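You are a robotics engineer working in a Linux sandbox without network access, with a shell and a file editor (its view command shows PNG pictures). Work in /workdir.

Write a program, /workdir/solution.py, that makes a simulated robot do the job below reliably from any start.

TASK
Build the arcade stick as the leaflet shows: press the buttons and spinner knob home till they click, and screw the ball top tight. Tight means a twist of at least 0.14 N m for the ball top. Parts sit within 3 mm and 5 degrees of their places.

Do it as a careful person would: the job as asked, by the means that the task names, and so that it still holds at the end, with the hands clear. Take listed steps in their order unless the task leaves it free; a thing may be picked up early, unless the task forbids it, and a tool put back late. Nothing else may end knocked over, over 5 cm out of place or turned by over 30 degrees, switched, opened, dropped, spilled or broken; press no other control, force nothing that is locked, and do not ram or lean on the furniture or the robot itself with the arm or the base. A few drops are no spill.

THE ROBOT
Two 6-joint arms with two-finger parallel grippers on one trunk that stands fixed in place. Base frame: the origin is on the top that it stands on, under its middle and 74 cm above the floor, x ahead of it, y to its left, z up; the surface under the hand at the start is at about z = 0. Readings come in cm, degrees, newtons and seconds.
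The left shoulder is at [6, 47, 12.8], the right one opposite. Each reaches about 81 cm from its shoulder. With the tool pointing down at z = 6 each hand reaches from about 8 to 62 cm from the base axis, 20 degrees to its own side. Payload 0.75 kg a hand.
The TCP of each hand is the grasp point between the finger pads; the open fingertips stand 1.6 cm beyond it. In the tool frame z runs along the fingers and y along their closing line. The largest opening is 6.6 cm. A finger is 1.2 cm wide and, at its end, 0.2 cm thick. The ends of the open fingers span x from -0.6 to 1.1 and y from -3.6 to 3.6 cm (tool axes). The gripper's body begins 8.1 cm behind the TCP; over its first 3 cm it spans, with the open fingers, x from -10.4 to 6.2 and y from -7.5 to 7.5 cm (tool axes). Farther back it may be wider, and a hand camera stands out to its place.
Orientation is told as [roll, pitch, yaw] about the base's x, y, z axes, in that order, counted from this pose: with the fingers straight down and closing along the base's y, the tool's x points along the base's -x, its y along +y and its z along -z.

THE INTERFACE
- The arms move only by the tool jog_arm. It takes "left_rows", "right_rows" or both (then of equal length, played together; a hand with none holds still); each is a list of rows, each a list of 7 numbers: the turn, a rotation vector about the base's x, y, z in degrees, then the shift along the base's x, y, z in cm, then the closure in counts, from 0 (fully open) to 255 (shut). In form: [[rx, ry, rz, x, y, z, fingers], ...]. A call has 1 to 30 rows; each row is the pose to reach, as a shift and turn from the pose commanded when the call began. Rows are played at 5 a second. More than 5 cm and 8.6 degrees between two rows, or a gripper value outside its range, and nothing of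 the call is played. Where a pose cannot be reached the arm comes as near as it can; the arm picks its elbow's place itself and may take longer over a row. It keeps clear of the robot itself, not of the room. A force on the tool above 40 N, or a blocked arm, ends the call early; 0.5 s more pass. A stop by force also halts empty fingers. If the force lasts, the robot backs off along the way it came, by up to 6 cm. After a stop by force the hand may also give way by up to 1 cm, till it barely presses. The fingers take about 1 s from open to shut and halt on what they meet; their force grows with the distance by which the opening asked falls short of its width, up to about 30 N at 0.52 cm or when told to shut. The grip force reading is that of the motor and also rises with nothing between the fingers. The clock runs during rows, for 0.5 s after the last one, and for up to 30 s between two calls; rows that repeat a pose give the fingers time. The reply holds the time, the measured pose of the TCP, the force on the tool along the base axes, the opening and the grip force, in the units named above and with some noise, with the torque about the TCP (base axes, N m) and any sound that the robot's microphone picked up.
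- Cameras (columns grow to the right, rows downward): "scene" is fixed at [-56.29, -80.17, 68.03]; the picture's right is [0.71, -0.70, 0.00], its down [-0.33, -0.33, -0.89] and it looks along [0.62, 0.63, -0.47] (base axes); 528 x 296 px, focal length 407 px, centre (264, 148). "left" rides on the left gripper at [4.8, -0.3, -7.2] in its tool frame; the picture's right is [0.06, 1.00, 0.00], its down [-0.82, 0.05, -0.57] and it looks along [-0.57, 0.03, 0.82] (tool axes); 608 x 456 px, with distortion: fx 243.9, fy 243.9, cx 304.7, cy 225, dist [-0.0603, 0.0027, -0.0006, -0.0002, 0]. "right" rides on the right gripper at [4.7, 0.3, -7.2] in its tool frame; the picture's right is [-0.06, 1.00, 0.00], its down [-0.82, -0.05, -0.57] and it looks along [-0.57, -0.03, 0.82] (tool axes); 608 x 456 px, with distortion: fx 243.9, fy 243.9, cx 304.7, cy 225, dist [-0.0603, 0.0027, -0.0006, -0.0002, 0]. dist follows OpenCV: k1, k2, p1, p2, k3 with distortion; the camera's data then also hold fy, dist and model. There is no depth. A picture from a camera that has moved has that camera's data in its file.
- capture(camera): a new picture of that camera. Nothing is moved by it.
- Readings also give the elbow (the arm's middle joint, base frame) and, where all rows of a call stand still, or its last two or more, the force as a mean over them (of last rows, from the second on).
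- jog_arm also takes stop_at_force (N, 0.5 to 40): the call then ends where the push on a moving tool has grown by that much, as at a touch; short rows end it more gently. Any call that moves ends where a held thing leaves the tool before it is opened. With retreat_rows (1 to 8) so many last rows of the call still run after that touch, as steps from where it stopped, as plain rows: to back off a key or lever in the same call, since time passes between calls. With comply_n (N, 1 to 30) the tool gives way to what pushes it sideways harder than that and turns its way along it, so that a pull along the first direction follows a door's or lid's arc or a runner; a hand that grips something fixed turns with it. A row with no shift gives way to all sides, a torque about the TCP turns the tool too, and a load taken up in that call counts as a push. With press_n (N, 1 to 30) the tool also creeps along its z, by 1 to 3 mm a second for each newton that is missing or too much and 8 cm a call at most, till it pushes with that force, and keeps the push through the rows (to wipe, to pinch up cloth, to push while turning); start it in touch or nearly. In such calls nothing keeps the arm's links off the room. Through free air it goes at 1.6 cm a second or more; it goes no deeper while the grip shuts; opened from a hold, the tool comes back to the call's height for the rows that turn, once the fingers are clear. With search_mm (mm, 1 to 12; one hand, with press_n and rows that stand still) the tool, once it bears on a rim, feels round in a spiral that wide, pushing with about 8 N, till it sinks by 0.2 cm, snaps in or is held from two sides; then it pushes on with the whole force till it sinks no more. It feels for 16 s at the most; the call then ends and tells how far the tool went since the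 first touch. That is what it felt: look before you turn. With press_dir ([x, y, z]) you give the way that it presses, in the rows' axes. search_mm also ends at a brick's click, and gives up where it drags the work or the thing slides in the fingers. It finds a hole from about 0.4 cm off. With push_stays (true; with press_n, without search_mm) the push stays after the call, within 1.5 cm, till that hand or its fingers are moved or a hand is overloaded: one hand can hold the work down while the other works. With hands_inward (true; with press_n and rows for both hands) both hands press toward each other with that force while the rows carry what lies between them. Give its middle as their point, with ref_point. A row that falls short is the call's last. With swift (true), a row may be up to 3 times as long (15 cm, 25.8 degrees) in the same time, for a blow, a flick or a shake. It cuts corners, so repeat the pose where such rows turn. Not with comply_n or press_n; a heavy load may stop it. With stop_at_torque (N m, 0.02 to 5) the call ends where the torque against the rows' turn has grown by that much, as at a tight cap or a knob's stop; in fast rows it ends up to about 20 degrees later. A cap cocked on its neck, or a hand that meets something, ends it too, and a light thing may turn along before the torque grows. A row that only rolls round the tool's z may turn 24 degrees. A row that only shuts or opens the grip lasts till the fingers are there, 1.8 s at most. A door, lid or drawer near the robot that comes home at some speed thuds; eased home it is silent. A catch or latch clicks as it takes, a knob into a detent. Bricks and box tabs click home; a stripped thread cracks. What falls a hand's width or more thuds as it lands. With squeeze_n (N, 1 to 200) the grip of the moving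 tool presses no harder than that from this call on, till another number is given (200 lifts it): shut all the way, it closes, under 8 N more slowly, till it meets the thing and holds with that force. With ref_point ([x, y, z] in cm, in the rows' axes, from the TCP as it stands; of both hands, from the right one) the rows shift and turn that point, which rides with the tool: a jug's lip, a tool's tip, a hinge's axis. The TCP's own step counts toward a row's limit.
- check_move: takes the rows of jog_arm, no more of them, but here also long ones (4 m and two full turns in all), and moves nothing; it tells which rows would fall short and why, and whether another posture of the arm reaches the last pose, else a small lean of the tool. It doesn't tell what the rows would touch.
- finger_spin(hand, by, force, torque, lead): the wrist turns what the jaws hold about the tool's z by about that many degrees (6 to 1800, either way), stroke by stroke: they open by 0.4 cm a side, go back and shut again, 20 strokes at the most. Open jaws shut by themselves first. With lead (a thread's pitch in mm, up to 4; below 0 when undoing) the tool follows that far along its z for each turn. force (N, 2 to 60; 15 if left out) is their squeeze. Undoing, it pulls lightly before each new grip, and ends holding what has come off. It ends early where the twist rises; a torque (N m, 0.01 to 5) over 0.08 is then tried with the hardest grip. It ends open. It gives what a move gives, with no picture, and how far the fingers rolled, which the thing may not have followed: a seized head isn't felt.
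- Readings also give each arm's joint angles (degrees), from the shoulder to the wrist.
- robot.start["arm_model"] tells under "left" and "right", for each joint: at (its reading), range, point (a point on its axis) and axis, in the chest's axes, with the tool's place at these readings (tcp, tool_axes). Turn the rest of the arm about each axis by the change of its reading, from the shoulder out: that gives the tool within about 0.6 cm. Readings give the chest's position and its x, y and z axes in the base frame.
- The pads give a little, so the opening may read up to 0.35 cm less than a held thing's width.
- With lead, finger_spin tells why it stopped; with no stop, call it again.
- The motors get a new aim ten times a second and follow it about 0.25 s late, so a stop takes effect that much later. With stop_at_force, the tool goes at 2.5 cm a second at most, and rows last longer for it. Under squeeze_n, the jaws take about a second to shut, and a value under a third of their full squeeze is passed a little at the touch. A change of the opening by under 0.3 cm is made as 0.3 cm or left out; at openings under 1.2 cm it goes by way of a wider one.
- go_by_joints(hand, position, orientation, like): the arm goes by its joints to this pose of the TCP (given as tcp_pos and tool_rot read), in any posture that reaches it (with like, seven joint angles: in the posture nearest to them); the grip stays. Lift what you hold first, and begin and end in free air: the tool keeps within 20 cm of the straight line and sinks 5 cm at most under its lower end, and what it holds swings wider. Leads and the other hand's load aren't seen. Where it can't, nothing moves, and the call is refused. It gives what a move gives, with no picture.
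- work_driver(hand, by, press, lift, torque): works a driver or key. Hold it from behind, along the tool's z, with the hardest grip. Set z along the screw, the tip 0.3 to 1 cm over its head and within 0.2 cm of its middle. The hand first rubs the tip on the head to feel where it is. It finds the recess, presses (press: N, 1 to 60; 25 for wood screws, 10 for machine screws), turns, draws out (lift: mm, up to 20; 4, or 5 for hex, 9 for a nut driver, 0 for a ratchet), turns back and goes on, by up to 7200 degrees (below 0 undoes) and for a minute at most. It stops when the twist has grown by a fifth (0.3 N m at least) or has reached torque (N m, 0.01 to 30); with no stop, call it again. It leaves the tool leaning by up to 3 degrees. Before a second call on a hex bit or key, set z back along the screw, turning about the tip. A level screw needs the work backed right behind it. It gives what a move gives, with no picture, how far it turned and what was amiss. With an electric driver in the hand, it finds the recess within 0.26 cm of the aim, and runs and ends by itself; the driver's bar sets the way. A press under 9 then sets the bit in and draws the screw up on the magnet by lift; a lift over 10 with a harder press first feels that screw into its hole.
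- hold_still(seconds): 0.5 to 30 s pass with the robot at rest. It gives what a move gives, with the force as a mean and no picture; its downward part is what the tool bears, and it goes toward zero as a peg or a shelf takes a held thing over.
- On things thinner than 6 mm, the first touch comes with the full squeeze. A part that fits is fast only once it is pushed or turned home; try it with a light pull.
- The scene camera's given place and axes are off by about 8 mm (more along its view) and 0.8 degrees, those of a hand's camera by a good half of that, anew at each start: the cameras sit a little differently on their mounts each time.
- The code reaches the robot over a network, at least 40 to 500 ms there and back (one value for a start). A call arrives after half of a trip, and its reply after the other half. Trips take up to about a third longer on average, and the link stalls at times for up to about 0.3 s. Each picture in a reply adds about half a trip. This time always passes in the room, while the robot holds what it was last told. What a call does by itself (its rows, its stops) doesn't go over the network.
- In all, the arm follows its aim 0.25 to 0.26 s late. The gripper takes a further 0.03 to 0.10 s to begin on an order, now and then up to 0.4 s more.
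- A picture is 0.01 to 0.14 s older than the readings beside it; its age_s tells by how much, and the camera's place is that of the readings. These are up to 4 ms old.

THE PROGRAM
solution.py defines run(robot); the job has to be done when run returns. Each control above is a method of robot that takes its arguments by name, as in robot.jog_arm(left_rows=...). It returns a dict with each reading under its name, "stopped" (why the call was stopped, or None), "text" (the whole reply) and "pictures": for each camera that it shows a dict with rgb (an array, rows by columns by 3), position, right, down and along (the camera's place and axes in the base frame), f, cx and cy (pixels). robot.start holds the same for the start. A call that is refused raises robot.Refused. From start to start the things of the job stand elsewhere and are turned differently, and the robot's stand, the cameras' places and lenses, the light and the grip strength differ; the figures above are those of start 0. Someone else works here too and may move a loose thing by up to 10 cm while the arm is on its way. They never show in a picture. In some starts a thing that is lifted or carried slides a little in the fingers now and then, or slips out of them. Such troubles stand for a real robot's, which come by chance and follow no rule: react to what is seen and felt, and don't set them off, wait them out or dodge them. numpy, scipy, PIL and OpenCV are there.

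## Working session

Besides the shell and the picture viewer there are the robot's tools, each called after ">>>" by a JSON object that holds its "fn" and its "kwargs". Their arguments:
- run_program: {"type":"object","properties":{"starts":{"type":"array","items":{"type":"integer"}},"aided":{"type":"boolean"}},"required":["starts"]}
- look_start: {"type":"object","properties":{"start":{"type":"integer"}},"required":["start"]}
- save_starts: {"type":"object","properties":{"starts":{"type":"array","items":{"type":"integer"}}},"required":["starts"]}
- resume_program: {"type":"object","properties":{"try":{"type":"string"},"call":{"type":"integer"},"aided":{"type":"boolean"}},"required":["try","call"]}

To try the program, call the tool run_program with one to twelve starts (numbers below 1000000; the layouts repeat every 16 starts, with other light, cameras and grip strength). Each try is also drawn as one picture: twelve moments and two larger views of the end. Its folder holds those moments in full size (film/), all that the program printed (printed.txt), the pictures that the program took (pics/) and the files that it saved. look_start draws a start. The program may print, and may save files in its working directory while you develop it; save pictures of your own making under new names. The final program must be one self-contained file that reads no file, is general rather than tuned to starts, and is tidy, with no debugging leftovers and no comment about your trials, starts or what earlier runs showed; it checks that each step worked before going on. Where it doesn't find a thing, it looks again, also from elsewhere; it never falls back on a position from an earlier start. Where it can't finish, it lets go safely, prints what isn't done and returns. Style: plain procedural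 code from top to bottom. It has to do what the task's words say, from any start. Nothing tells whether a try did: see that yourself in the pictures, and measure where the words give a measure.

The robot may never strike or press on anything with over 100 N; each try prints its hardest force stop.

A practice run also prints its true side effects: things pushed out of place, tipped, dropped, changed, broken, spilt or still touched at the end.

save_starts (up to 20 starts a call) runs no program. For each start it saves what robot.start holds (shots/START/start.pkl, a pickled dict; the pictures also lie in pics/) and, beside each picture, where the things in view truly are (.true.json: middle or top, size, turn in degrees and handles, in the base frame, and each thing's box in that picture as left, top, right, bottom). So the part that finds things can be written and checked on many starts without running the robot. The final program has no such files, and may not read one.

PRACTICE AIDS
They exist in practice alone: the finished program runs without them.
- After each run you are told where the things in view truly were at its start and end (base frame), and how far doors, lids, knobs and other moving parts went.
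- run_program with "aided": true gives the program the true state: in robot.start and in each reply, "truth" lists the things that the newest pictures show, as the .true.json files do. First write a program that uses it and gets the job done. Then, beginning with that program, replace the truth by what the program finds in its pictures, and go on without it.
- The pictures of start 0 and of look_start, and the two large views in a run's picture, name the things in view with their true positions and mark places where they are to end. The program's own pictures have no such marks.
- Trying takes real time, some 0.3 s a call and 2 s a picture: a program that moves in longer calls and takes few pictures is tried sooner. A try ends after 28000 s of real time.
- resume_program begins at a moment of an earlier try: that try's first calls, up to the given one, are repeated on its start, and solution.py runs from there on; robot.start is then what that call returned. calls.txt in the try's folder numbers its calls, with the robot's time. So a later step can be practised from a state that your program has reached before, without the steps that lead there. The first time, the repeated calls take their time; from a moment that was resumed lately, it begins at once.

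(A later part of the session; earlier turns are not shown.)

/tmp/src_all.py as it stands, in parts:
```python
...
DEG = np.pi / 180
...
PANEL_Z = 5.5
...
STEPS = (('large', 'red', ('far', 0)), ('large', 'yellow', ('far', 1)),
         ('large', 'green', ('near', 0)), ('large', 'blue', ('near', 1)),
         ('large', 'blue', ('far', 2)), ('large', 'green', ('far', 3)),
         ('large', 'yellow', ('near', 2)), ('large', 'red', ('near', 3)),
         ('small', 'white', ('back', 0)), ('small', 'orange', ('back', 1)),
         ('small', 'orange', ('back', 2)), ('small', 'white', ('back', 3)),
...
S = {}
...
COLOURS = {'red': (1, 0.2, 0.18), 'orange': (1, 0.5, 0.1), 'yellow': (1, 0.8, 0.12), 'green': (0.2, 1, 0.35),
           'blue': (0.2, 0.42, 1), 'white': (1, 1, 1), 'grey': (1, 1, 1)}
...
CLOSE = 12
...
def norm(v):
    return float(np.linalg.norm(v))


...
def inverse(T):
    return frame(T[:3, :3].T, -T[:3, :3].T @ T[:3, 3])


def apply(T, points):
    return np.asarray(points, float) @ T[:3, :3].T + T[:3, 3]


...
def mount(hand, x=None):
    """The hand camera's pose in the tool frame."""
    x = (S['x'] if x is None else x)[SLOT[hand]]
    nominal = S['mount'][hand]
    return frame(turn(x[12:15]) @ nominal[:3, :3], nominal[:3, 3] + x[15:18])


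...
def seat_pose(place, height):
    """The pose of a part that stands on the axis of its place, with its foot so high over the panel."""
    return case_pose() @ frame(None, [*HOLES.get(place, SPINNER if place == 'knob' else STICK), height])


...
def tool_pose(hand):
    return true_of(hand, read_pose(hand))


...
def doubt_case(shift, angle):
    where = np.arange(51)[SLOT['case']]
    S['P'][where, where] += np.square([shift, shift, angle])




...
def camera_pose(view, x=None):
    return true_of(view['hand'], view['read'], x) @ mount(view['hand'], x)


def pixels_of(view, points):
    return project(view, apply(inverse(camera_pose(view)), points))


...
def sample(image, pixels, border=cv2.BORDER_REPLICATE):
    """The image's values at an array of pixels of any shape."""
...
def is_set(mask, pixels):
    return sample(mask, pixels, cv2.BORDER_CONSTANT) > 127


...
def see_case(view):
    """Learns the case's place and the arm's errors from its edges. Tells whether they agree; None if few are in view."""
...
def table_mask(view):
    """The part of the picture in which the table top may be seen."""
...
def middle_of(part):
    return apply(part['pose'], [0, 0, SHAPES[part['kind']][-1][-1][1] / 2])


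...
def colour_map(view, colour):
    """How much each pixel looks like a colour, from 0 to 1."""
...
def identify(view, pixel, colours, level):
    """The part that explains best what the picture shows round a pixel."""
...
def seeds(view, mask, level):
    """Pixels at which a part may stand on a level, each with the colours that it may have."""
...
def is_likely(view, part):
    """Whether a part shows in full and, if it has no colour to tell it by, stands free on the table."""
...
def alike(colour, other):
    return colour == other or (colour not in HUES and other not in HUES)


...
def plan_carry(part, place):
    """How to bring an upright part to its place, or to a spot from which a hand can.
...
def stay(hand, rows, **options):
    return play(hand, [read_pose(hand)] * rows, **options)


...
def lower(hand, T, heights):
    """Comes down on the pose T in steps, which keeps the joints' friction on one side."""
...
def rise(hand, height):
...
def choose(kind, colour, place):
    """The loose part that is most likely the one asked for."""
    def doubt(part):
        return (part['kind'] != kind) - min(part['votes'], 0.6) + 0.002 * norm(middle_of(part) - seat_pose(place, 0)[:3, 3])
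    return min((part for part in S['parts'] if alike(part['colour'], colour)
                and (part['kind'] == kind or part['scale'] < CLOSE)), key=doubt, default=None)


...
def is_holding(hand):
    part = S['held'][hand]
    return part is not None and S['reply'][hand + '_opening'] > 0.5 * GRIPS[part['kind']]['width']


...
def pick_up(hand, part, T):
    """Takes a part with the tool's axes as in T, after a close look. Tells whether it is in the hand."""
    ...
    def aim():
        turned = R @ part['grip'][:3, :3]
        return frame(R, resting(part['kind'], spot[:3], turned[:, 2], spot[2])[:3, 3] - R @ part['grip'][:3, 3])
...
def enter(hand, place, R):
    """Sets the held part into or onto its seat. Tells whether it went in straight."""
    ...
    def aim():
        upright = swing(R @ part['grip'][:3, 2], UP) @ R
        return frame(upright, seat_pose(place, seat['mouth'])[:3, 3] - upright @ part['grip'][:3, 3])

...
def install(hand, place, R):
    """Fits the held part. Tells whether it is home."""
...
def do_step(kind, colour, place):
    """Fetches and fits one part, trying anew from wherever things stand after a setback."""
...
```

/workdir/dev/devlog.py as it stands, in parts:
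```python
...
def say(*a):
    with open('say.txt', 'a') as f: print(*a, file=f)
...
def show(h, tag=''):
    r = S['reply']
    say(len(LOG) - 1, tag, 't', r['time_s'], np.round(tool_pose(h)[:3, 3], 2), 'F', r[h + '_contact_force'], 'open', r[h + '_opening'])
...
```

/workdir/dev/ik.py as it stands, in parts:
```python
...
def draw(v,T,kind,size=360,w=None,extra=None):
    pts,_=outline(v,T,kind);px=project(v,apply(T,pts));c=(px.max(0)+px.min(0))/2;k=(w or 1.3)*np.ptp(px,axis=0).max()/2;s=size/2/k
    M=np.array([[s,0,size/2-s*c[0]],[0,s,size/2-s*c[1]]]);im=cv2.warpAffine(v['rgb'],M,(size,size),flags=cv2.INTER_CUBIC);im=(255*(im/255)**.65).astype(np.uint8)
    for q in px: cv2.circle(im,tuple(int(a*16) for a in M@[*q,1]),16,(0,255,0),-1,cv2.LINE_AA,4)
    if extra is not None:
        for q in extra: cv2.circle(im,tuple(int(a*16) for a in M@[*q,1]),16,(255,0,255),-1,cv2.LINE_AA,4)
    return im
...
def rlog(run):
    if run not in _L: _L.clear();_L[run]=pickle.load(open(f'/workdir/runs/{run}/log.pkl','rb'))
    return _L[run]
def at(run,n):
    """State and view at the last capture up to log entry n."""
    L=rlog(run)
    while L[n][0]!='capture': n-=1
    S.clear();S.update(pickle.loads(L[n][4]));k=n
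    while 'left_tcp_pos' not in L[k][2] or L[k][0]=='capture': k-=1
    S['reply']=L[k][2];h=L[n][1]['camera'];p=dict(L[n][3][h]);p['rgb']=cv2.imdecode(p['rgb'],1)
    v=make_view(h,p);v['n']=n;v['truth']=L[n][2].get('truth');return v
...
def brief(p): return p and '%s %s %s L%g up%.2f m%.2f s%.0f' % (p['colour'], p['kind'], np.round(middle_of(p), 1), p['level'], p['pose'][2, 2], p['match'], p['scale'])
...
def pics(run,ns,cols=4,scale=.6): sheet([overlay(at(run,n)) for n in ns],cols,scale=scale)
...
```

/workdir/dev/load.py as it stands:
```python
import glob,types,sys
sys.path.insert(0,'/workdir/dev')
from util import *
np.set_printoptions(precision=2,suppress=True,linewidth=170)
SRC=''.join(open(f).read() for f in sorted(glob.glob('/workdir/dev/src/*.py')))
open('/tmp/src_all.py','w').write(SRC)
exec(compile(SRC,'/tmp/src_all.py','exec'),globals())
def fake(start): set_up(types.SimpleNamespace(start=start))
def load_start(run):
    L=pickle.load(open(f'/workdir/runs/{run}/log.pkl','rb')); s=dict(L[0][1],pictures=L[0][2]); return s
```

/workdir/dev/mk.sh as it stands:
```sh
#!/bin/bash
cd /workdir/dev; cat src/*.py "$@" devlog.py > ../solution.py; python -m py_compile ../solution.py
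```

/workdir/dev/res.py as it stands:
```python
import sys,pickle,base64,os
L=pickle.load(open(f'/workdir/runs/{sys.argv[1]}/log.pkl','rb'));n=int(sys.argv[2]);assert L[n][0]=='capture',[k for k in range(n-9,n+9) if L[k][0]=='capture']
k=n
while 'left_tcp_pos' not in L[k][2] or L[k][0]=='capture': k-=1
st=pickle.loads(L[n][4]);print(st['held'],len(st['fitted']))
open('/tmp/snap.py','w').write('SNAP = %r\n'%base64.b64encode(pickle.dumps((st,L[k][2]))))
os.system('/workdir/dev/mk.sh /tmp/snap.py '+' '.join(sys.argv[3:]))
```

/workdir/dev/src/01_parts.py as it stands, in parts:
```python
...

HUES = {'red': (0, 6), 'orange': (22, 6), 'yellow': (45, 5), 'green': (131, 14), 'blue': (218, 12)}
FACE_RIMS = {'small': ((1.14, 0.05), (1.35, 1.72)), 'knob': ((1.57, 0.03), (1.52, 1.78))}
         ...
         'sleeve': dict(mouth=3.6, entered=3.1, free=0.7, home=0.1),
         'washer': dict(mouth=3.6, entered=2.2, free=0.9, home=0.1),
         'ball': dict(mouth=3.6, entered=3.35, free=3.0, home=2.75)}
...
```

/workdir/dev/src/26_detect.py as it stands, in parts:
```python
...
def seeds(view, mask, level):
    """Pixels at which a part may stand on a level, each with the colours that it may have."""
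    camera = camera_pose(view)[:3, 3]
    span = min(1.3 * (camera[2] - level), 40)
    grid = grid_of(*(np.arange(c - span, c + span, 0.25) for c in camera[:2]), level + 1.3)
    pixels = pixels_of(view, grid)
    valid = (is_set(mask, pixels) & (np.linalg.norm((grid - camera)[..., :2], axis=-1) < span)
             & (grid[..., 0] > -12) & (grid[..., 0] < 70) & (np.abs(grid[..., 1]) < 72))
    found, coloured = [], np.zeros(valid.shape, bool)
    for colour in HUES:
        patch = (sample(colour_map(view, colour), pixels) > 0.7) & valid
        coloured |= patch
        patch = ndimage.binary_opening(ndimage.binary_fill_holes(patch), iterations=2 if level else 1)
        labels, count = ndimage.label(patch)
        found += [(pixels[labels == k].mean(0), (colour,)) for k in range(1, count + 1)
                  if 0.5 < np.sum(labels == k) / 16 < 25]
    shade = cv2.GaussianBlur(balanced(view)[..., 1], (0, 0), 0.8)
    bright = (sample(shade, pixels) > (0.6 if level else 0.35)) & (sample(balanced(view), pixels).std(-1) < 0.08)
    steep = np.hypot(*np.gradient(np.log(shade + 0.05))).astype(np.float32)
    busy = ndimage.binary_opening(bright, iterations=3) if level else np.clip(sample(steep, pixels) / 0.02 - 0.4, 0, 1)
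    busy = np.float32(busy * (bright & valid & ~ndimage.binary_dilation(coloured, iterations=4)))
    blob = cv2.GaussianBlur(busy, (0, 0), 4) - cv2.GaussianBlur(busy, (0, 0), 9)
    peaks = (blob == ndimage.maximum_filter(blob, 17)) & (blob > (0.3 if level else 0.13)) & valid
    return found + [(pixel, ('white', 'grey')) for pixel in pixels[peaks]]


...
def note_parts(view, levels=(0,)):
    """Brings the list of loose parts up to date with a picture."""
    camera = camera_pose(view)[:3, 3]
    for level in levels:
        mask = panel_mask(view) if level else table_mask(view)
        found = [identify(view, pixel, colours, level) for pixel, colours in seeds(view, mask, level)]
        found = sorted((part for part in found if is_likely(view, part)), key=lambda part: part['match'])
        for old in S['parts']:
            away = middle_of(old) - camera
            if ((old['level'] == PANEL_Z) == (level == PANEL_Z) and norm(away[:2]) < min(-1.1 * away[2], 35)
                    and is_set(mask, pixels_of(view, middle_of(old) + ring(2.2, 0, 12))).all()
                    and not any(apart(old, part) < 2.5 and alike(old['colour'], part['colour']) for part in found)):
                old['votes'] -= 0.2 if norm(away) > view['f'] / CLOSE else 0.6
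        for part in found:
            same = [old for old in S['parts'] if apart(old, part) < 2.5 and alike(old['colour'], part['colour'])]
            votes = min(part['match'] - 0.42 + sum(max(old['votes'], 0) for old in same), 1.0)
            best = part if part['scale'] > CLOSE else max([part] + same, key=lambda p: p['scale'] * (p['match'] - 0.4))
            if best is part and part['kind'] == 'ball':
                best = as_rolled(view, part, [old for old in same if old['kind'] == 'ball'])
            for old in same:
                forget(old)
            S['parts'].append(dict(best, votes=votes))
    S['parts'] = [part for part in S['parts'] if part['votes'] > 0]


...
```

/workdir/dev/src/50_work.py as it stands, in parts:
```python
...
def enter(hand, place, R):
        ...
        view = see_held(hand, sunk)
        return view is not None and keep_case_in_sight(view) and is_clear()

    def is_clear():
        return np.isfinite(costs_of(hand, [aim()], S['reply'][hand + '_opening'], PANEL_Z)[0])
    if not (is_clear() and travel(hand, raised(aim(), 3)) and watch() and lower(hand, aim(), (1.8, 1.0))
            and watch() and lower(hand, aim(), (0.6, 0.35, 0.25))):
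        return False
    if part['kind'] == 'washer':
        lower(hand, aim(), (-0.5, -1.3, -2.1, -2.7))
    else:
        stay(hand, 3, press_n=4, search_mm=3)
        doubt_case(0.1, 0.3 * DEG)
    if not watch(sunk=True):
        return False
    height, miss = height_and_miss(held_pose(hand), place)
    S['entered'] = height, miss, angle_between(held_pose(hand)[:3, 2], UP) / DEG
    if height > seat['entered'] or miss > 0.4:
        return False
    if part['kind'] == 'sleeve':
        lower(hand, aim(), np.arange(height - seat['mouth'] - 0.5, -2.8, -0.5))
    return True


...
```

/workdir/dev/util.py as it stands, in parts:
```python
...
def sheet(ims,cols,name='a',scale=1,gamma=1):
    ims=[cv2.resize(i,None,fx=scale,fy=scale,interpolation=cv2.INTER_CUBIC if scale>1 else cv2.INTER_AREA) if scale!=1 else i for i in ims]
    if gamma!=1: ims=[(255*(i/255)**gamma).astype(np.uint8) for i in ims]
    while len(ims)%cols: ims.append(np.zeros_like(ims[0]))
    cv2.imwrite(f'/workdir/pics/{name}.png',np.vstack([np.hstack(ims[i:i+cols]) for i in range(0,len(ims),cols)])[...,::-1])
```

>>> {"fn": "resume_program", "kwargs": {"try": "016_start0", "call": 583, "aided": true}}

```text
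start 0: the program ran to its end; ended at 1140 s after 36 calls; force stops 0; side effects: fs knob is still touched; picture: runs/017_start0/film.png
truly, at the start (base frame, cm): arcade stick case middle [29.8, 2.0, 4.6], turned -90.0 degrees; shaft sleeve middle [27.0, 23.0, 1.3], turned 143.0 degrees; dust washer middle [36.9, 33.2, 2.1], turned -113.0 degrees; large arcade button middle [35.9, -19.2, 1.2], turned -164.0 degrees; large arcade button middle [12.8, -3.4, 1.2], turned 25.0 degrees; large arcade button middle [52.4, -26.3, 1.2], turned 15.0 degrees; large arcade button middle [25.9, -18.9, 1.2], turned 171.0 degrees; large arcade button middle [4.1, -30.6, 1.2], turned -28.0 degrees; large arcade button middle [43.6, 7.7, 1.2], turned 101.0 degrees; large arcade button middle [23.1, -32.0, 1.2], turned 27.0 degrees; large arcade button middle [38.1, -33.2, 1.2], turned 86.0 degrees; small arcade button middle [10.9, 29.5, 1.2], turned -159.0 degrees; small arcade button middle [26.7, 35.3, 1.2], turned -54.0 degrees; small arcade button middle [47.1, 31.3, 1.2], turned -7.0 degrees; small arcade button middle [12.0, 11.3, 1.2], turned -17.0 degrees; spinner knob middle [51.2, 43.3, 0.9], turned 29.0 degrees
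truly, at the end (base frame, cm): arcade stick case middle [29.8, 2.0, 4.6], turned -90.0 degrees; dust washer middle [36.9, 33.2, 2.1], turned -113.0 degrees; large arcade button middle [30.0, 2.8, 5.2], turned -163.0 degrees; large arcade button middle [26.1, 2.8, 5.2], turned 74.0 degrees; large arcade button middle [27.5, -4.5, 5.2], turned 140.0 degrees; large arcade button middle [27.5, -0.8, 5.2], turned -119.0 degrees; large arcade button middle [31.4, -4.5, 5.2], turned -56.0 degrees; large arcade button middle [31.4, -0.8, 5.2], turned 41.0 degrees; large arcade button middle [30.8, -8.2, 5.2], turned 49.0 degrees; large arcade button middle [26.9, -8.2, 5.2], turned 104.0 degrees; small arcade button middle [36.8, -8.1, 5.2], turned 161.0 degrees; small arcade button middle [36.8, -4.4, 5.2], turned -153.0 degrees; small arcade button middle [36.8, -0.7, 5.2], turned -58.0 degrees; small arcade button middle [36.8, 2.9, 5.2], turned 8.0 degrees; spinner knob middle [36.4, 12.5, 7.0], turned 21.0 degrees; ball top middle [26.3, 28.3, 1.6], turned 87.0 degrees
atch(sunk=True):
           ~~~~~^^^^^^^^^^^
  File "solution.py", line 1537, in watch
    return view is not None and keep_case_in_sight(view) and is_clear()
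                                ~~~~~~~~~~~~~~~~~~^^^^^^
  File "solution.py", line 1719, in g
    r = f(*a, **k); t = text(r, *a)
                        ~~~~^^^^^^^
  File "solution.py", line 1730, in <lambda>
    trace('keep_case_in_sight', lambda r, v: None if r and v['agree'][1] > .85 * v['agree'][0] else ['ok' if r else 'FAIL', v.get('agree')])
                                                           ~^^^^^^^^^
KeyError: 'agree'
```

```bash
cd /workdir/dev; sed -i "s/None if r and v\['agree'\]\[1\] > .85 \* v\['agree'\]\[0\] else/None if r and 'agree' in v and v['agree'][1] > .8 * v['agree'][0] else/" devlog.py; python res.py 016_start0 583
```

```text
{'left': None, 'right': None} 12
```

>>> {"fn": "resume_program", "kwargs": {"try": "016_start0", "call": 583, "aided": true}}

```text
start 0: the program ran to its end; ended at 1595 s after 228 calls; force stops 0; side effects: none; picture: runs/018_start0/film.png
truly, at the start (base frame, cm): arcade stick case middle [29.8, 2.0, 4.6], turned -90.0 degrees; shaft sleeve middle [27.0, 23.0, 1.3], turned 143.0 degrees; dust washer middle [36.9, 33.2, 2.1], turned -113.0 degrees; large arcade button middle [35.9, -19.2, 1.2], turned -164.0 degrees; large arcade button middle [12.8, -3.4, 1.2], turned 25.0 degrees; large arcade button middle [52.4, -26.3, 1.2], turned 15.0 degrees; large arcade button middle [25.9, -18.9, 1.2], turned 171.0 degrees; large arcade button middle [4.1, -30.6, 1.2], turned -28.0 degrees; large arcade button middle [43.6, 7.7, 1.2], turned 101.0 degrees; large arcade button middle [23.1, -32.0, 1.2], turned 27.0 degrees; large arcade button middle [38.1, -33.2, 1.2], turned 86.0 degrees; small arcade button middle [10.9, 29.5, 1.2], turned -159.0 degrees; small arcade button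 middle [26.7, 35.3, 1.2], turned -54.0 degrees; small arcade button middle [47.1, 31.3, 1.2], turned -7.0 degrees; small arcade button middle [12.0, 11.3, 1.2], turned -17.0 degrees; spinner knob middle [51.2, 43.3, 0.9], turned 29.0 degrees
truly, at the end (base frame, cm): arcade stick case middle [29.8, 2.0, 4.6], turned -90.0 degrees; dust washer middle [36.2, 1.4, 7.5], turned -46.0 degrees; large arcade button middle [30.0, 2.8, 5.2], turned -163.0 degrees; large arcade button middle [26.1, 2.8, 5.2], turned 74.0 degrees; large arcade button middle [27.5, -4.5, 5.2], turned 140.0 degrees; large arcade button middle [27.5, -0.8, 5.2], turned -119.0 degrees; large arcade button middle [31.4, -4.5, 5.2], turned -56.0 degrees; large arcade button middle [31.4, -0.8, 5.2], turned 40.0 degrees; large arcade button middle [30.8, -8.2, 5.2], turned 49.0 degrees; large arcade button middle [26.9, -8.2, 5.2], turned 104.0 degrees; small arcade button middle [36.8, -8.2, 5.2], turned 161.0 degrees; small arcade button middle [36.8, -4.5, 5.2], turned -153.0 degrees; small arcade button middle [36.8, -0.8, 5.2], turned -58.0 degrees; small arcade button middle [36.8, 2.8, 5.2], turned 8.0 degrees; spinner knob middle [36.4, 12.4, 6.8], turned 19.0 degrees; ball top middle [26.3, 28.3, 1.6], turned 87.0 degrees
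```

```bash
cd /workdir/dev; ./sy $(ls ../runs | tail -1) 0 9999 170
```

```text
0 choose (knob, grey, knob) grey knob [50.9 43.3 0.9] L0 up1.00 m0.82 s13 v1.0
0 plan_carry (left, tilt, 0, 0, side, 0.0, roll, 5, 38, None) 0.1
10 pick_up OK 3.08 grey knob [51. 43.5 0.8] L0 up1.00 m0.60 s17 v1.0 (spinn, [50.8, 43.4, 4.4], 1)
12 see_held ok [0.82 0.8 ] [0.19 0.01 1. ] lean 2.2 (spinn, [36.9, 12.8, 12.2], 2)
15 see_held ok [0.79 0.78] [ 0.2 -0. 0.98] lean 0.1 (spinn, [36.4, 12.5, 8.9], 1)
 19 {press_n: 4, search_mm: 3} went: [-0.01, 0.06, -0.01]
20 see_held ok [0.61 0.53] [0.21 0. 0.88] lean 0.6 (spinn, [36.4, 12.4, 6.9], 0)
20 keep_case_in_sight ok None
20 enter OK [0.53 0.06 0.64]
24 see_seated OK [0.14 0.02 0.81] (spinn, [36.4, 12.5, 6.9], 0)
 32 {press_n: 20} heard: snap
36 press_home OK
37 see_seated OK [0.04 0.03 0.86] (spinn, [36.4, 12.4, 6.8], 0)
37 do_step ===== OK (knob, grey, knob)
37 choose (sleeve, red, sleeve) red sleeve [27. 23.1 1.3] L0 up1.00 m0.84 s6 v1.0
37 plan_carry (left, tilt, 0, 0, side, 0.0, roll, -31, 27, None) 0.5
39 see_hole None 0.74
39 pick_up FAIL 3.0 None (shaft, [27.0, 23.0, 1.3], 0)
39 choose (sleeve, red, sleeve) red sleeve [27. 23.1 1.3] L0 up1.00 m0.84 s6 v0.4
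39 plan_carry (left, tilt, 0, 0, side, 0.0, roll, -31, 27, None) 0.5
41 see_hole None 0.76
41 pick_up FAIL 3.0 None (shaft, [27.0, 23.0, 1.3], 0)
41 choose (sleeve, red, sleeve) red washer [36.9 33.3 2. ] L2 up1.00 m1.00 s11 v1.0
41 plan_carry (left, tilt, 0, 0, side, 0.0, roll, 4, 27, None) 0.2
43 pick_up FAIL 3.0 None (dust , [36.9, 33.2, 2.1], 0)
43 choose (sleeve, red, sleeve) red sleeve [27. 23.1 1.1] L0 up1.00 m0.91 s13 v0.5
43 plan_carry (left, tilt, 0, 0, side, 0.0, roll, -31, 27, None) 0.5
45 see_hole None 0.79
52 pick_up OK 1.18 red sleeve [27. 23. 1.2] L0 up1.00 m0.83 s17 v0.9 (shaft, [26.6, 23.4, 3.9], 1)
54 see_held ok [0.94 0.92] [ 0.36 -0. 1.04] lean 2.0 (shaft, [28.9, 11.7, 13.9], 2)
57 see_held ok [0.84 0.88] [ 0.36 -0. 1.05] lean 0.1 (shaft, [28.6, 11.8, 11.4], 0)
 61 {press_n: 4, search_mm: 3} went: [-0.05, 0.08, -1.91] stop: it sank and bears again, or is held from two sides; the commanded pose is now the measured one
62 see_held ok [0.88 0.92] [ 0.37 -0.01 1.02] lean 0.9 (shaft, [28.6, 11.8, 7.5], 2)
62 enter OK [0.65 0.13 0.92]
65 see_seated OK [-0.01 0.04 0.92] (shaft, [28.5, 11.8, 6.9], 0)
65 do_step ===== OK (sleeve, red, sleeve)
65 choose (washer, red, washer) red washer [36.9 33.3 2. ] L2 up1.00 m1.00 s18 v1.0
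65 plan_carry (left, tilt, 0, 0, side, 0.0, roll, 4, 27, None) 0.2
74 pick_up OK 3.72 red washer [36.9 33.3 2. ] L2 up1.00 m1.00 s16 v1.0 (dust , [36.5, 33.3, 4.7], 1)
76 see_held ok [0.98 0.98] [0.22 0. 0.88] lean 1.5 (dust , [29.0, 11.9, 12.8], 1)
79 see_held ok [1. 1.] [0.21 0. 0.87] lean 0.4 (dust , [28.6, 11.7, 10.3], 1)
 86 {} stop: the held thing left the tool; the commanded pose is now the measured one
87 see_held FAIL [0.17 0.16] [0.21 0. 0.87] lean 0.2 (shaft, [28.6, 11.9, 6.9], 0)
87 enter FAIL 0
95 look_near (left, array([28.77, 11.85, 7.1 ]), red)
95 choose (washer, red, washer) None
136 survey True [ 29.93 2.07 270.47] [50.12 1.47] [36.87 33.34] 
136 choose (washer, red, washer) red ball [26.3 28.4 1.6] L0 up1.00 m0.94 s7 v1.0
136 plan_carry (left, tilt, 0, 0, side, 0.0, roll, 2, 27, None) 0.2
139 see_hole None 0.78
139 pick_up FAIL 5.43 None (ball , [26.3, 28.3, 1.6], 0)
139 choose (washer, red, washer) None
180 survey True [ 29.93 2.09 270.48] [49.43 1.56] [36.87 33.34] 
180 choose (washer, red, washer) red large [26.4 28.4 1.2] L0 up1.00 m0.95 s7 v1.0
180 plan_carry (left, tilt, 0, 0, side, 0.0, roll, 2, 27, None) 0.2
183 see_hole None 0.79
183 pick_up FAIL 5.4 None (ball , [26.3, 28.3, 1.6], 0)
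183 choose (washer, red, washer) None
224 survey True [ 29.94 2.08 270.5 ] [50.12 1.47] [36.87 33.34] 
224 choose (washer, red, washer) red large [26.3 28.4 1.2] L0 up1.00 m0.94 s7 v1.0
224 plan_carry (left, tilt, 0, 0, side, 0.0, roll, 3, 27, None) 0.2
227 see_hole None 0.79
227 pick_up FAIL 5.4 None (ball , [26.3, 28.3, 1.6], 0)
227 choose (washer, red, washer) None
227 do_step ===== FAIL (washer, red, washer)
```

```bash
cd /workdir/dev; python -c "
from ik import *
L=rlog('018_start0')
for n in range(77,96):
    name,kw,r=L[n][:3]
    if name!='capture': print(n,kw['left_rows'][-1][3:6] and np.array(kw['left_rows'][-1][3:6]),r['left_tcp_pos'],r['left_contact_force'],r['left_opening'],r['left_gripper_force'])
    else: print(n,[(t['name'][:5],t['centre'],t['tilt']) for t in r['truth'] if t['name'][:4] in('dust','shaf')])
pics('018_start0',[39,67,79,87,89,95],3,.8)
"
```

```text
77 [-0.39 -0.13 -1.71] [28.76, 11.33, 12.45] [0.5, -0.2, 1.2] 3.65 30.2
78 [-0.22  0.2  -1.19] [28.56, 11.52, 11.31] [1.1, 0.1, 0.9] 3.65 30.4
79 [('shaft', [28.5, 11.8, 6.9], 0), ('dust ', [28.6, 11.7, 10.3], 1)]
80 [ 0.    0.02 -0.46] [28.57, 11.53, 10.8] [-0.5, 0.2, 2.5] 3.65 29.9
81 [-0.01  0.01 -0.2 ] [28.51, 11.6, 10.64] [0.0, -0.3, 0.9] 3.65 30.2
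82 [ 0.05 -0.06 -0.14] [28.55, 11.54, 10.47] [-0.6, 0.6, 0.5] 3.65 29.5
83 [ 0.01 -0.   -0.72] [28.56, 11.51, 9.75] [0.2, 0.3, 1.4] 3.65 29.8
84 [ 0.01  0.03 -0.8 ] [28.57, 11.47, 9.23] [-1.3, 1.8, 9.8] 3.65 29.6
85 [ 0.    0.07 -1.08] [28.66, 11.47, 8.76] [-3.0, 2.7, 18.3] 3.65 28.7
86 [-0.08  0.07 -1.21] [28.53, 11.66, 7.29] [-0.5, 0.4, -0.2] 1.22 30.1
87 [('shaft', [28.6, 11.9, 6.9], 0), ('dust ', [35.2, 2.5, 7.5], 90)]
88 [-3.32  5.04 12.89] [25.39, 16.39, 19.84] [1.4, -2.1, 0.2] 6.54 0.0
89 [('shaft', [28.6, 11.9, 6.9], 0), ('dust ', [36.2, 1.4, 7.5], 90)]
90 [ 1.99 -3.03  0.36] [27.26, 13.69, 20.6] [-1.8, 1.7, -1.2] 6.54 0.2
91 [('shaft', [28.6, 11.9, 6.9], 0), ('dust ', [36.2, 1.4, 7.5], 90)]
92 [ 0.12 -0.35 -0.42] [27.37, 13.28, 20.24] [-1.0, 1.1, -0.9] 6.54 0.0
93 [('shaft', [28.6, 11.9, 6.9], 0), ('dust ', [36.2, 1.4, 7.5], 90)]
94 [-6.53 10.15 -0.05] [21.02, 23.13, 20.3] [1.1, -1.6, 1.0] 6.54 0.1
95 [('shaft', [28.6, 11.9, 6.9], 0), ('dust ', [36.2, 1.4, 7.5], 90)]
```

View /workdir/pics/a.png

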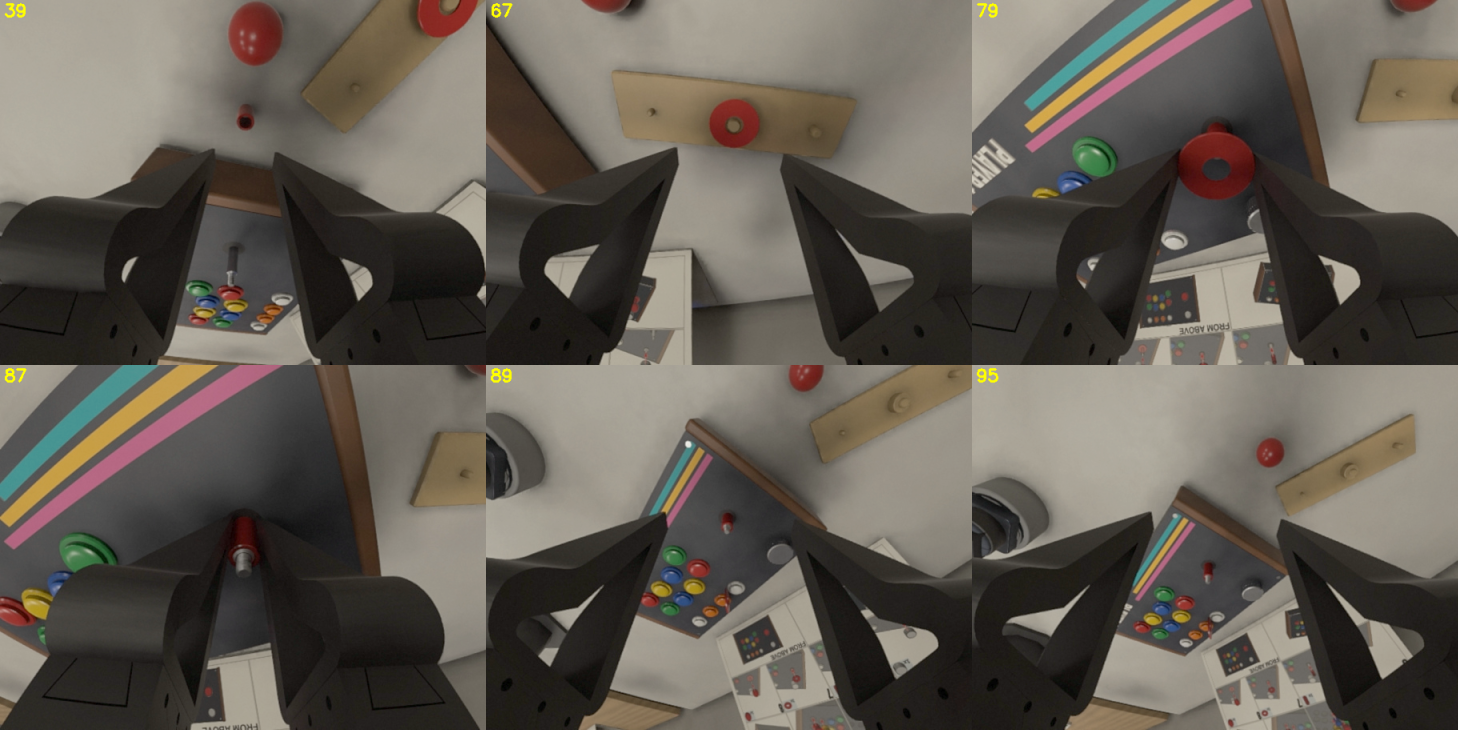

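```bash
cd /workdir/dev; python - <<'EOF'
from ik import *
ims=[]
for n in (39,41,45):
    v=at('018_start0',n);see_case(v)
    for px,c in seeds(v,table_mask(v),0):
        p=identify(v,px,c,0);print(n,px,c,brief(p),is_likely(v,p))
    c=pixels_of(v,np.array([27,23.1,1.3])).astype(int)
    crop=lambda a:cv2.resize(a[c[1]-30:c[1]+30,c[0]-30:c[0]+30],None,fx=4,fy=4,interpolation=cv2.INTER_NEAREST)
    ims+=[crop(v['rgb']),crop(np.dstack([np.uint8(colour_map(v,'red')*255)]*3))]
sheet(ims,6)
EOF
```

```text
39 [318.94  44.13] ('red',) red ball [26.3 28.4  1.4] L0 up1.00 m0.93 s16 True
39 [306.65 151.4 ] ('red',) red sleeve [27.  23.1  1.2] L0 up1.00 m0.80 s15 True
39 [555.27  22.48] ('red',) red washer [36.9 33.3  2. ] L2 up1.00 m0.79 s13 False
39 [229.13 175.27] ('white', 'grey') grey knob [21.3 17.6  0.9] L0 up1.00 m0.38 s13 False
39 [317.49 194.88] ('white', 'grey') grey knob [28.  20.3  0.9] L0 up1.00 m0.30 s14 False
39 [475.81 131.6 ] ('white', 'grey') grey knob [35.6 27.6  0.9] L0 up1.00 m0.24 s13 False
39 [439.1  222.73] ('white', 'grey') grey knob [38.4 18.4  0.9] L0 up1.00 m0.29 s11 False
41 [315.78  49.82] ('red',) red ball [26.3 28.4  1.5] L0 up1.00 m0.93 s18 True
41 [566.32  25.42] ('red',) red washer [36.9 33.3  2. ] L2 up1.00 m0.73 s14 False
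41 [213.73 187.26] ('white', 'grey') grey knob [20.8 18.   1.7] L0 up0.01 m0.51 s15 False
41 [439.33  41.8 ] ('white', 'grey') grey knob [31.1 31.1  0.9] L0 up1.00 m0.27 s16 False
41 [467.77 153.95] ('white', 'grey') grey knob [35.2 26.1  0.9] L0 up1.00 m0.26 s14 False
41 [451.05 236.22] ('white', 'grey') grey knob [38.  19.   0.9] L0 up1.00 m0.20 s11 False
45 [309.88  52.26] ('red',) red ball [26.3 28.4  1.5] L0 up1.00 m0.94 s19 True
45 [297.66 167.79] ('red',) red sleeve [27.  23.   1.2] L0 up1.00 m0.82 s17 True
45 [567.4   28.63] ('red',) red washer [36.9 33.3  2. ] L2 up1.00 m0.70 s14 False
45 [206.68 192.03] ('white', 'grey') grey knob [20.7 17.9  1.7] L0 up0.00 m0.60 s15 False
45 [311.48 214.41] ('white', 'grey') grey knob [27.  20.3  0.9] L0 up1.00 m0.25 s15 False
45 [474.34 154.06] ('white', 'grey') grey knob [35.4 26.6  0.9] L0 up1.00 m0.21 s14 False
```

View /workdir/pics/a.png

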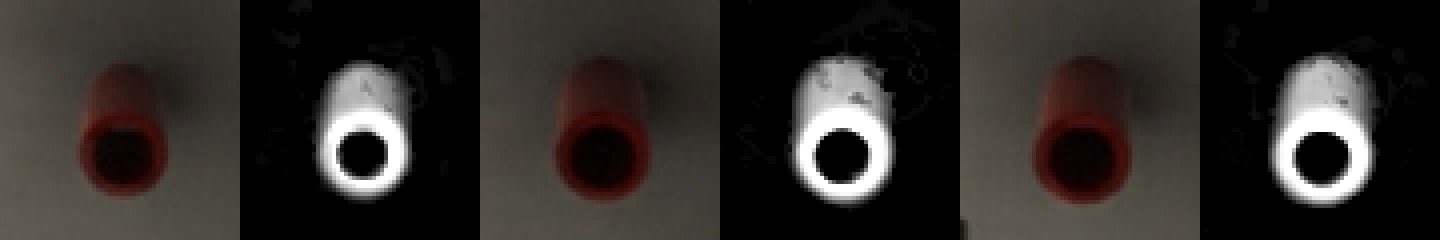

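```bash
cd /workdir/dev; cat > ed.py <<'EOF'
def sub(f, a, b):
    import glob
    f=glob.glob('/workdir/dev/src/'+f+'*')[0]
    s=open(f).read(); assert s.count(a)==1,(f,s.count(a),a); open(f,'w').write(s.replace(a,b))
def cut(f, a, b, new):
    import glob
    f=glob.glob('/workdir/dev/src/'+f+'*')[0]
    s=open(f).read(); i=s.index(a); j=s.index(b,i) if b else len(s); open(f,'w').write(s[:i]+new+s[j:])
EOF
python - <<'EOF'
from ed import *
sub('01',"'red': (0, 6)","'red': (0, 7.5)")
sub('26',"(sample(colour_map(view, colour), pixels) > 0.7) & valid","(sample(colour_map(view, colour), pixels) > (0.55 if colour == 'red' else 0.7)) & valid")
sub('26','''        found = [identify(view, pixel, colours, level) for pixel, colours in seeds(view, mask, level)]
''','''        starts = seeds(view, mask, level)
        known = [old for old in S['parts'] if (old['level'] == PANEL_Z) == (level == PANEL_Z)]
        for old in known:
            pixel, scale = pixels_of(view, middle_of(old)), view['f'] / norm(middle_of(old) - camera)
            if scale > CLOSE and is_set(mask, pixel[None])[0] and all(norm(pixel - at) > scale for at, _ in starts):
                starts.append((pixel, [colour for colour in COLOURS if alike(colour, old['colour'])]))
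        found = [identify(view, pixel, colours, level) for pixel, colours in starts]
''')
sub('26','''        for old in S['parts']:
            away = middle_of(old) - camera
            if ((old['level'] == PANEL_Z) == (level == PANEL_Z) and norm(away[:2]) < min(-1.1 * away[2], 35)
''','''        for old in known:
            away = middle_of(old) - camera
            if (norm(away[:2]) < min(-1.1 * away[2], 35)
''')
sub('01',"'washer': dict(mouth=3.6, entered=2.2, free=0.9, home=0.1)","'washer': dict(mouth=2.65, entered=2.25, free=0.7, home=0.1)")
sub('50','''    if part['kind'] == 'washer':
        lower(hand, aim(), (-0.5, -1.3, -2.1, -2.7))
    else:
        stay(hand, 3, press_n=4, search_mm=3)
        doubt_case(0.1, 0.3 * DEG)
''','''    stay(hand, 3, press_n=4, search_mm=3)
    doubt_case(0.1, 0.3 * DEG)
''')
sub('50','''    if height > seat['entered'] or miss > 0.4:
        return False
    if part['kind'] == 'sleeve':
        lower(hand, aim(), np.arange(height - seat['mouth'] - 0.5, -2.8, -0.5))
    return True
''','''    return height < seat['entered'] and miss < 0.4
''')
EOF
cat > x10.py <<'EOF'
def resumed():
    global STICK
    part = choose('washer', 'red', 'washer')
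    hand, take, put, spot = plan_carry(part, 'washer')
    pick_up(hand, part, take)
    base = np.array(STICK)
    for d in ((0.1, 0), (0, 0.1), (-0.15, 0), (0, -0.15), (0.2, 0.1), (0, 0)):
        STICK = base + d
        say('offset', d)
        enter(hand, 'washer', put[:3, :3]); show(hand)
        if not is_holding(hand): return
        rise(hand, 3.5)
    STICK = base
    install(hand, 'washer', put[:3, :3])
    do_step(*STEPS[-1])
EOF
head -2 ../runs/018_start0/calls.txt;  tail -1 ../runs/018_start0/calls.txt; python res.py 018_start0 67 x10.py; grep -n capture ../runs/018_start0/calls.txt | awk -F: '$1>640 && $1<660'
```

```text
1 0.8 s jog_arm
2 1.9 s jog_arm
811 1594.6 s jog_arm
{'left': None, 'right': None} 14
645:645 1187.8 s capture
648:648 1192.3 s capture
650:650 1197.6 s capture
659:659 1213.6 s capture
```

>>> {"fn": "resume_program", "kwargs": {"try": "018_start0", "call": 650, "aided": true}}

```text
start 0: the program ran to its end; ended at 1559 s after 129 calls; force stops 0; side effects: none; picture: runs/019_start0/film.png
truly, at the start (base frame, cm): arcade stick case middle [29.8, 2.0, 4.6], turned -90.0 degrees; shaft sleeve middle [27.0, 23.0, 1.3], turned 143.0 degrees; dust washer middle [36.9, 33.2, 2.1], turned -113.0 degrees; large arcade button middle [35.9, -19.2, 1.2], turned -164.0 degrees; large arcade button middle [12.8, -3.4, 1.2], turned 25.0 degrees; large arcade button middle [52.4, -26.3, 1.2], turned 15.0 degrees; large arcade button middle [25.9, -18.9, 1.2], turned 171.0 degrees; large arcade button middle [4.1, -30.6, 1.2], turned -28.0 degrees; large arcade button middle [43.6, 7.7, 1.2], turned 101.0 degrees; large arcade button middle [23.1, -32.0, 1.2], turned 27.0 degrees; large arcade button middle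 [38.1, -33.2, 1.2], turned 86.0 degrees; small arcade button middle [10.9, 29.5, 1.2], turned -159.0 degrees; small arcade button middle [26.7, 35.3, 1.2], turned -54.0 degrees; small arcade button middle [47.1, 31.3, 1.2], turned -7.0 degrees; small arcade button middle [12.0, 11.3, 1.2], turned -17.0 degrees; spinner knob middle [51.2, 43.3, 0.9], turned 29.0 degrees
truly, at the end (base frame, cm): arcade stick case middle [29.7, 2.2, 4.6], turned -89.0 degrees; shaft sleeve middle [28.4, 11.9, 6.9], turned -167.0 degrees; dust washer middle [28.4, 11.9, 5.7], turned -132.0 degrees; large arcade button middle [29.8, 3.0, 5.2], turned -163.0 degrees; large arcade button middle [25.9, 2.9, 5.2], turned 74.0 degrees; large arcade button middle [27.4, -4.4, 5.2], turned 140.0 degrees; large arcade button middle [27.4, -0.7, 5.2], turned -119.0 degrees; large arcade button middle [31.3, -4.3, 5.2], turned -55.0 degrees; large arcade button middle [31.3, -0.6, 5.2], turned 41.0 degrees; large arcade button middle [30.8, -8.0, 5.2], turned 49.0 degrees; large arcade button middle [26.9, -8.1, 5.2], turned 105.0 degrees; small arcade button middle [36.8, -8.0, 5.2], turned 162.0 degrees; small arcade button middle [36.7, -4.3, 5.2], turned -153.0 degrees; small arcade button middle [36.7, -0.6, 5.2], turned -58.0 degrees; small arcade button middle [36.6, 3.0, 5.2], turned 8.0 degrees; spinner knob middle [36.1, 12.6, 6.8], turned 19.0 degrees
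```

```bash
cd /workdir/dev; ./sy $(ls ../runs | tail -1) 0 9999 170 | grep -v 'keep_case_in_sight ok'
```

```text
0 choose (washer, red, washer) red washer [36.9 33.3 2. ] L2 up1.00 m1.00 s18 v1.0
0 plan_carry (left, tilt, 0, 0, side, 0.0, roll, 4, 27, None) 0.2
10 pick_up OK 3.65 red washer [36.9 33.3 2. ] L2 up1.00 m1.00 s17 v1.0 (dust , [36.5, 33.3, 5.6], 1)
offset (0.1, 0)
12 see_held ok [1. 1.] [ 0.17 -0. 0.9 ] lean 1.8 (dust , [29.1, 11.6, 12.4], 2)
15 see_held ok [1. 1.] [ 0.17 -0. 0.88] lean 0.8 (dust , [28.6, 11.7, 9.4], 0)
 19 {press_n: 4, search_mm: 3} went: [0.04, 0.07, -1.96] stop: it sank and bears again, or is held from two sides; the commanded pose is now the measured one
20 see_held ok [0.91 0.84] [ 0.16 -0.01 0.88] lean 1.1 (dust , [28.6, 11.7, 6.3], 1)
20 enter OK [0.64 0.07 1.12]
20 t 1230.5 [28.79 11.7 7.12] F [-0.4, -0.3, 0.0] open 3.65
offset (0, 0.1)
24 see_held ok [0.97 0.97] [ 0.16 -0. 0.92] lean 1.1 (dust , [28.9, 11.5, 12.1], 1)
27 see_held ok [1. 0.96] [ 0.17 -0. 0.89] lean 0.3 (dust , [28.6, 11.7, 9.4], 0)
 31 {press_n: 4, search_mm: 3} went: [-0.28, 0.08, -1.95] stop: it sank and bears again, or is held from two sides; the commanded pose is now the measured one
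32 see_held ok [0.74 0.94] [0.14 0.01 0.9 ] lean 7.5 (shaft, [28.5, 11.8, 6.9], 0)
32 enter OK [0.6 0.21 7.55]
32 t 1254.2 [28.65 11.77 7.1 ] F [0.5, -0.3, 3.4] open 3.65
offset (-0.15, 0)
35 see_held ok [0.96 0.96] [0.17 0. 0.9 ] lean 1.3 (shaft, [28.6, 11.8, 6.9], 0)
38 see_held ok [1. 1.] [0.17 0. 0.88] lean 0.4 (dust , [28.6, 11.9, 9.4], 0)
 42 {press_n: 4, search_mm: 3} went: [-0.2, 0.1, 0.0]
43 see_held ok [0.91 0.9 ] [ 0.19 -0. 0.85] lean 0.2 (shaft, [28.5, 11.8, 6.9], 0)
43 enter OK [0.75 0.13 0.24]
43 t 1284.7 [28.56 11.91 7.22] F [2.7, -6.2, 3.5] open 3.65
offset (0, -0.15)
47 see_held ok [0.92 0.92] [0.12 0.01 0.93] lean 1.3 (dust , [28.7, 11.4, 12.5], 1)
50 see_held ok [0.99 0.99] [0.11 0. 0.92] lean 0.3 (shaft, [28.5, 11.8, 6.9], 0)
 54 {press_n: 4, search_mm: 3} went: [0.21, 0.08, -1.81] stop: it sank and bears again, or is held from two sides; the commanded pose is now the measured one
55 see_held ok [0.89 0.88] [0.12 0. 0.9 ] lean 0.5 (dust , [28.6, 11.8, 6.4], 0)
55 enter OK [0.71 0.21 0.45]
55 t 1305.4 [28.67 11.82 7.22] F [-0.3, 1.6, 3.2] open 3.65
offset (0.2, 0.1)
58 see_held ok [0.96 0.94] [0.12 0.01 0.93] lean 2.0 (dust , [28.9, 11.3, 12.5], 2)
61 see_held ok [0.99 0.99] [0.12 0.01 0.91] lean 0.2 (dust , [28.6, 11.6, 9.4], 0)
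 65 {press_n: 4, search_mm: 3} went: [-0.14, 0.24, -1.83] stop: it sank and bears again, or is held from two sides; the commanded pose is now the measured one
66 see_held ok [0.87 0.89] [0.1 0.01 0.92] lean 1.8 (shaft, [28.5, 11.8, 6.9], 0)
66 enter OK [0.72 0.22 1.81]
66 t 1327.0 [28.54 11.82 7.24] F [1.0, -0.8, -0.5] open 3.65
offset (0, 0)
69 see_held ok [0.92 0.92] [0.11 0.01 0.94] lean 1.9 (dust , [28.7, 11.4, 12.6], 1)
72 see_held ok [0.96 0.96] [0.11 0.01 0.92] lean 0.5 (shaft, [28.5, 11.8, 6.9], 0)
 76 {press_n: 4, search_mm: 3} went: [0.06, 0.02, -1.75] stop: it sank and bears again, or is held from two sides; the commanded pose is now the measured one
77 see_held ok [0.87 0.88] [0.12 0.01 0.9 ] lean 1.2 (dust , [28.6, 11.8, 6.5], 1)
77 enter OK [0.74 0.08 1.24]
77 t 1343.0 [28.64 11.84 7.24] F [-0.6, -0.2, 1.1] open 3.65
80 see_held ok [0.92 0.93] [0.11 0.01 0.95] lean 2.9 (dust , [28.8, 11.5, 12.5], 2)
83 see_held ok [0.92 0.99] [0.11 0.01 0.93] lean 0.5 (dust , [28.5, 11.8, 9.4], 0)
 87 {press_n: 4, search_mm: 3} went: [-0.09, -0.05, -0.02]
88 see_held ok [0.91 0.91] [0.12 0.01 0.9 ] lean 0.3 (dust , [28.4, 11.6, 8.2], 1)
88 enter FAIL [2.52 0.22 0.35]
92 see_held ok [0.96 0.96] [0.12 0.02 0.94] lean 2.0 (dust , [28.5, 11.4, 12.3], 1)
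95 see_held ok [0.93 0.92] [0.11 0.01 0.92] lean 1.0 (shaft, [28.5, 11.9, 6.9], 0)
 99 {press_n: 4, search_mm: 3} went: [0.01, 0.05, -1.78] stop: it sank and bears again, or is held from two sides; the commanded pose is now the measured one
100 see_held ok [0.8 0.85] [0.11 0.01 0.91] lean 1.4 (shaft, [28.6, 11.8, 6.9], 0)
100 enter OK [0.75 0.09 1.44]
103 see_seated OK [0.05 0.03 0.88] (dust , [28.6, 11.8, 5.7], 0)
103 choose (ball, red, ball) red ball [26.3 28.4 1.5] L0 up1.00 m0.94 s19 v1.0
103 plan_carry (left, tilt, 0, 0, side, 0.0, roll, 2, 27, None) 0.2
105 see_hole None 0.79
112 pick_up OK 3.23 red ball [26.4 28.3 1.4] L0 up1.00 m0.91 s16 v1.0 (ball , [25.9, 28.6, 4.4], 1)
114 see_held ok [0.88 0.93] [0.37 0.01 0.49] lean 0.6 (dust , [28.6, 11.8, 5.7], 0)
117 see_held ok [0.76 0.91] [0.44 0. 0.28] lean 1.8 (dust , [28.6, 11.8, 5.7], 0)
 121 {press_n: 4, search_mm: 3} went: [-0.01, 0.02, -0.67] stop: it sank and bears again, or is held from two sides; the commanded pose is now the measured one
122 see_held ok [0.96 0.96] [0.66 0. 0.02] lean 0.9 (shaft, [28.6, 11.8, 6.9], 0)
122 enter OK [3.22 0.17 0.86]
 123 finger_spin {hand: left, by: 720, force: 15, torque: 0.25, lead: 1.0} fingers rolled: 720.0 strokes: 5
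 124 finger_spin {hand: left, by: 720, force: 15, torque: 0.25, lead: 1.0} fingers rolled: 720.0 strokes: 5
 125 finger_spin {hand: left, by: 720, force: 15, torque: 0.25, lead: 1.0} fingers rolled: 7.0 strokes: 2 stopped: the twist at the wrist rose to the torque asked for
128 see_seated OK [0.08 0.06 0.98] (shaft, [28.4, 11.9, 6.9], 0)
128 do_step ===== OK (ball, red, ball)
```

```bash
cd /workdir/dev; python - <<'EOF'
from ik import *
ims=[];L=rlog('019_start0')
for n in (114,117,122):
    v=at('019_start0',n);p=S['held']['left']
    print([(t['centre'],t['tilt']) for t in v['truth'] if 'ball' in t['name']],tool_pose('left')[:3,3],apply(p['grip'],[0,0,1.55]))
    ims.append(draw(v,inverse(mount('left'))@p['grip'],'ball',w=1.6))
v=at('019_start0',128);see_case(v);ims.append(draw(v,inverse(camera_pose(v))@seat_pose('ball',2.75),'ball',w=1.6))
print([(t['centre'],t['tilt']) for t in v['truth'] if 'ball' in t['name']])
sheet(ims,4)
for n in (123,125): print(L[n][2]['text'][:900].replace('\n',' | '))
EOF
```

```text
[] [29.08 11.54 14.49] [ 0.2  -0.    0.67]
[] [28.84 11.59 12.11] [0.37 0.01 0.49]
[] [29.09 11.61 10.26] [0.44 0.   0.28]
[]
time_s: 1475.5 | left_tcp_pos: [28.19, 11.95, 9.18] | left_tool_rot: [0.3, -3.2, 152.7] | left_contact_force: [-0.8, 1.1, -1.4] | left_mean force: [-0.6, 0.72, -1.71] | left_moment: [-0.09, -0.02, -0.02] | left_opening: 4.83 | left_gripper_force: 0.0 | left_joint angles: [56.8, 16.8, 0.0, 94.1, 1.9, 71.8, -151.2] | left_elbow: [13.88, 35.0, 39.81] | right_tcp_pos: [35.62, -46.51, 25.62] | right_tool_rot: [3.1, 0.4, -1.9] | right_contact_force: [0.0, -0.8, -0.2] | right_mean force: [0.03, 0.06, 0.0] | right_moment: [0.0, 0.03, 0.01] | right_opening: 4.83 | right_gripper_force: 0.0 | right_joint angles: [-1.2, -11.6, 0.0, 97.4, 3.1, 94.6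, 1.0] | right_elbow: [5.8, -47.0, 43.41] | chest position: [0.01, 0.0, 12.79] | chest axes: [[1.0, 0.0, 0.0], [0.0, 1.0, 0.0], [0.0, 0.0, 1.0]] | fingers rolled: 720.0 | strokes: 5
time_s: 1549.6 | left_tcp_pos: [28.11, 11.73, 7.88] | left_tool_rot: [-1.9, 2.2, -52.3] | left_contact_force: [-0.4, -0.5, 0.0] | left_mean force: [-0.02, -0.13, 0.16] | left_moment: [0.01, -0.03, -0.03] | left_opening: 4.1 | left_gripper_force: 0.0 | left_joint angles: [56.9, 17.6, 0.0, 95.5, 2.3, 69.0, 3.8] | left_elbow: [14.1, 34.59, 39.61] | right_tcp_pos: [35.62, -46.51, 25.62] | right_tool_rot: [3.1, 0.4, -1.9] | right_contact_force: [0.6, -0.3, -0.6] | right_mean force: [-0.01, 0.01, -0.11] | right_moment: [0.03, -0.01, -0.01] | right_opening: 4.83 | right_gripper_force: 0.0 | right_joint angles: [-1.2, -11.6, 0.0, 97.4, 3.1, 94.6, 1.0] | right_elbow: [5.8, -47.0, 43.41] | chest position: [0.01, 0.0, 12.79] | chest axes: [[1.0, 0.0, 0.0], [0.0, 1.0, 0.0], [0.0, 0.0, 1.0]] | fingers rolled: 7.0 | strokes: 2 | stopped: the twist at the wrist rose to the torque asked for
```

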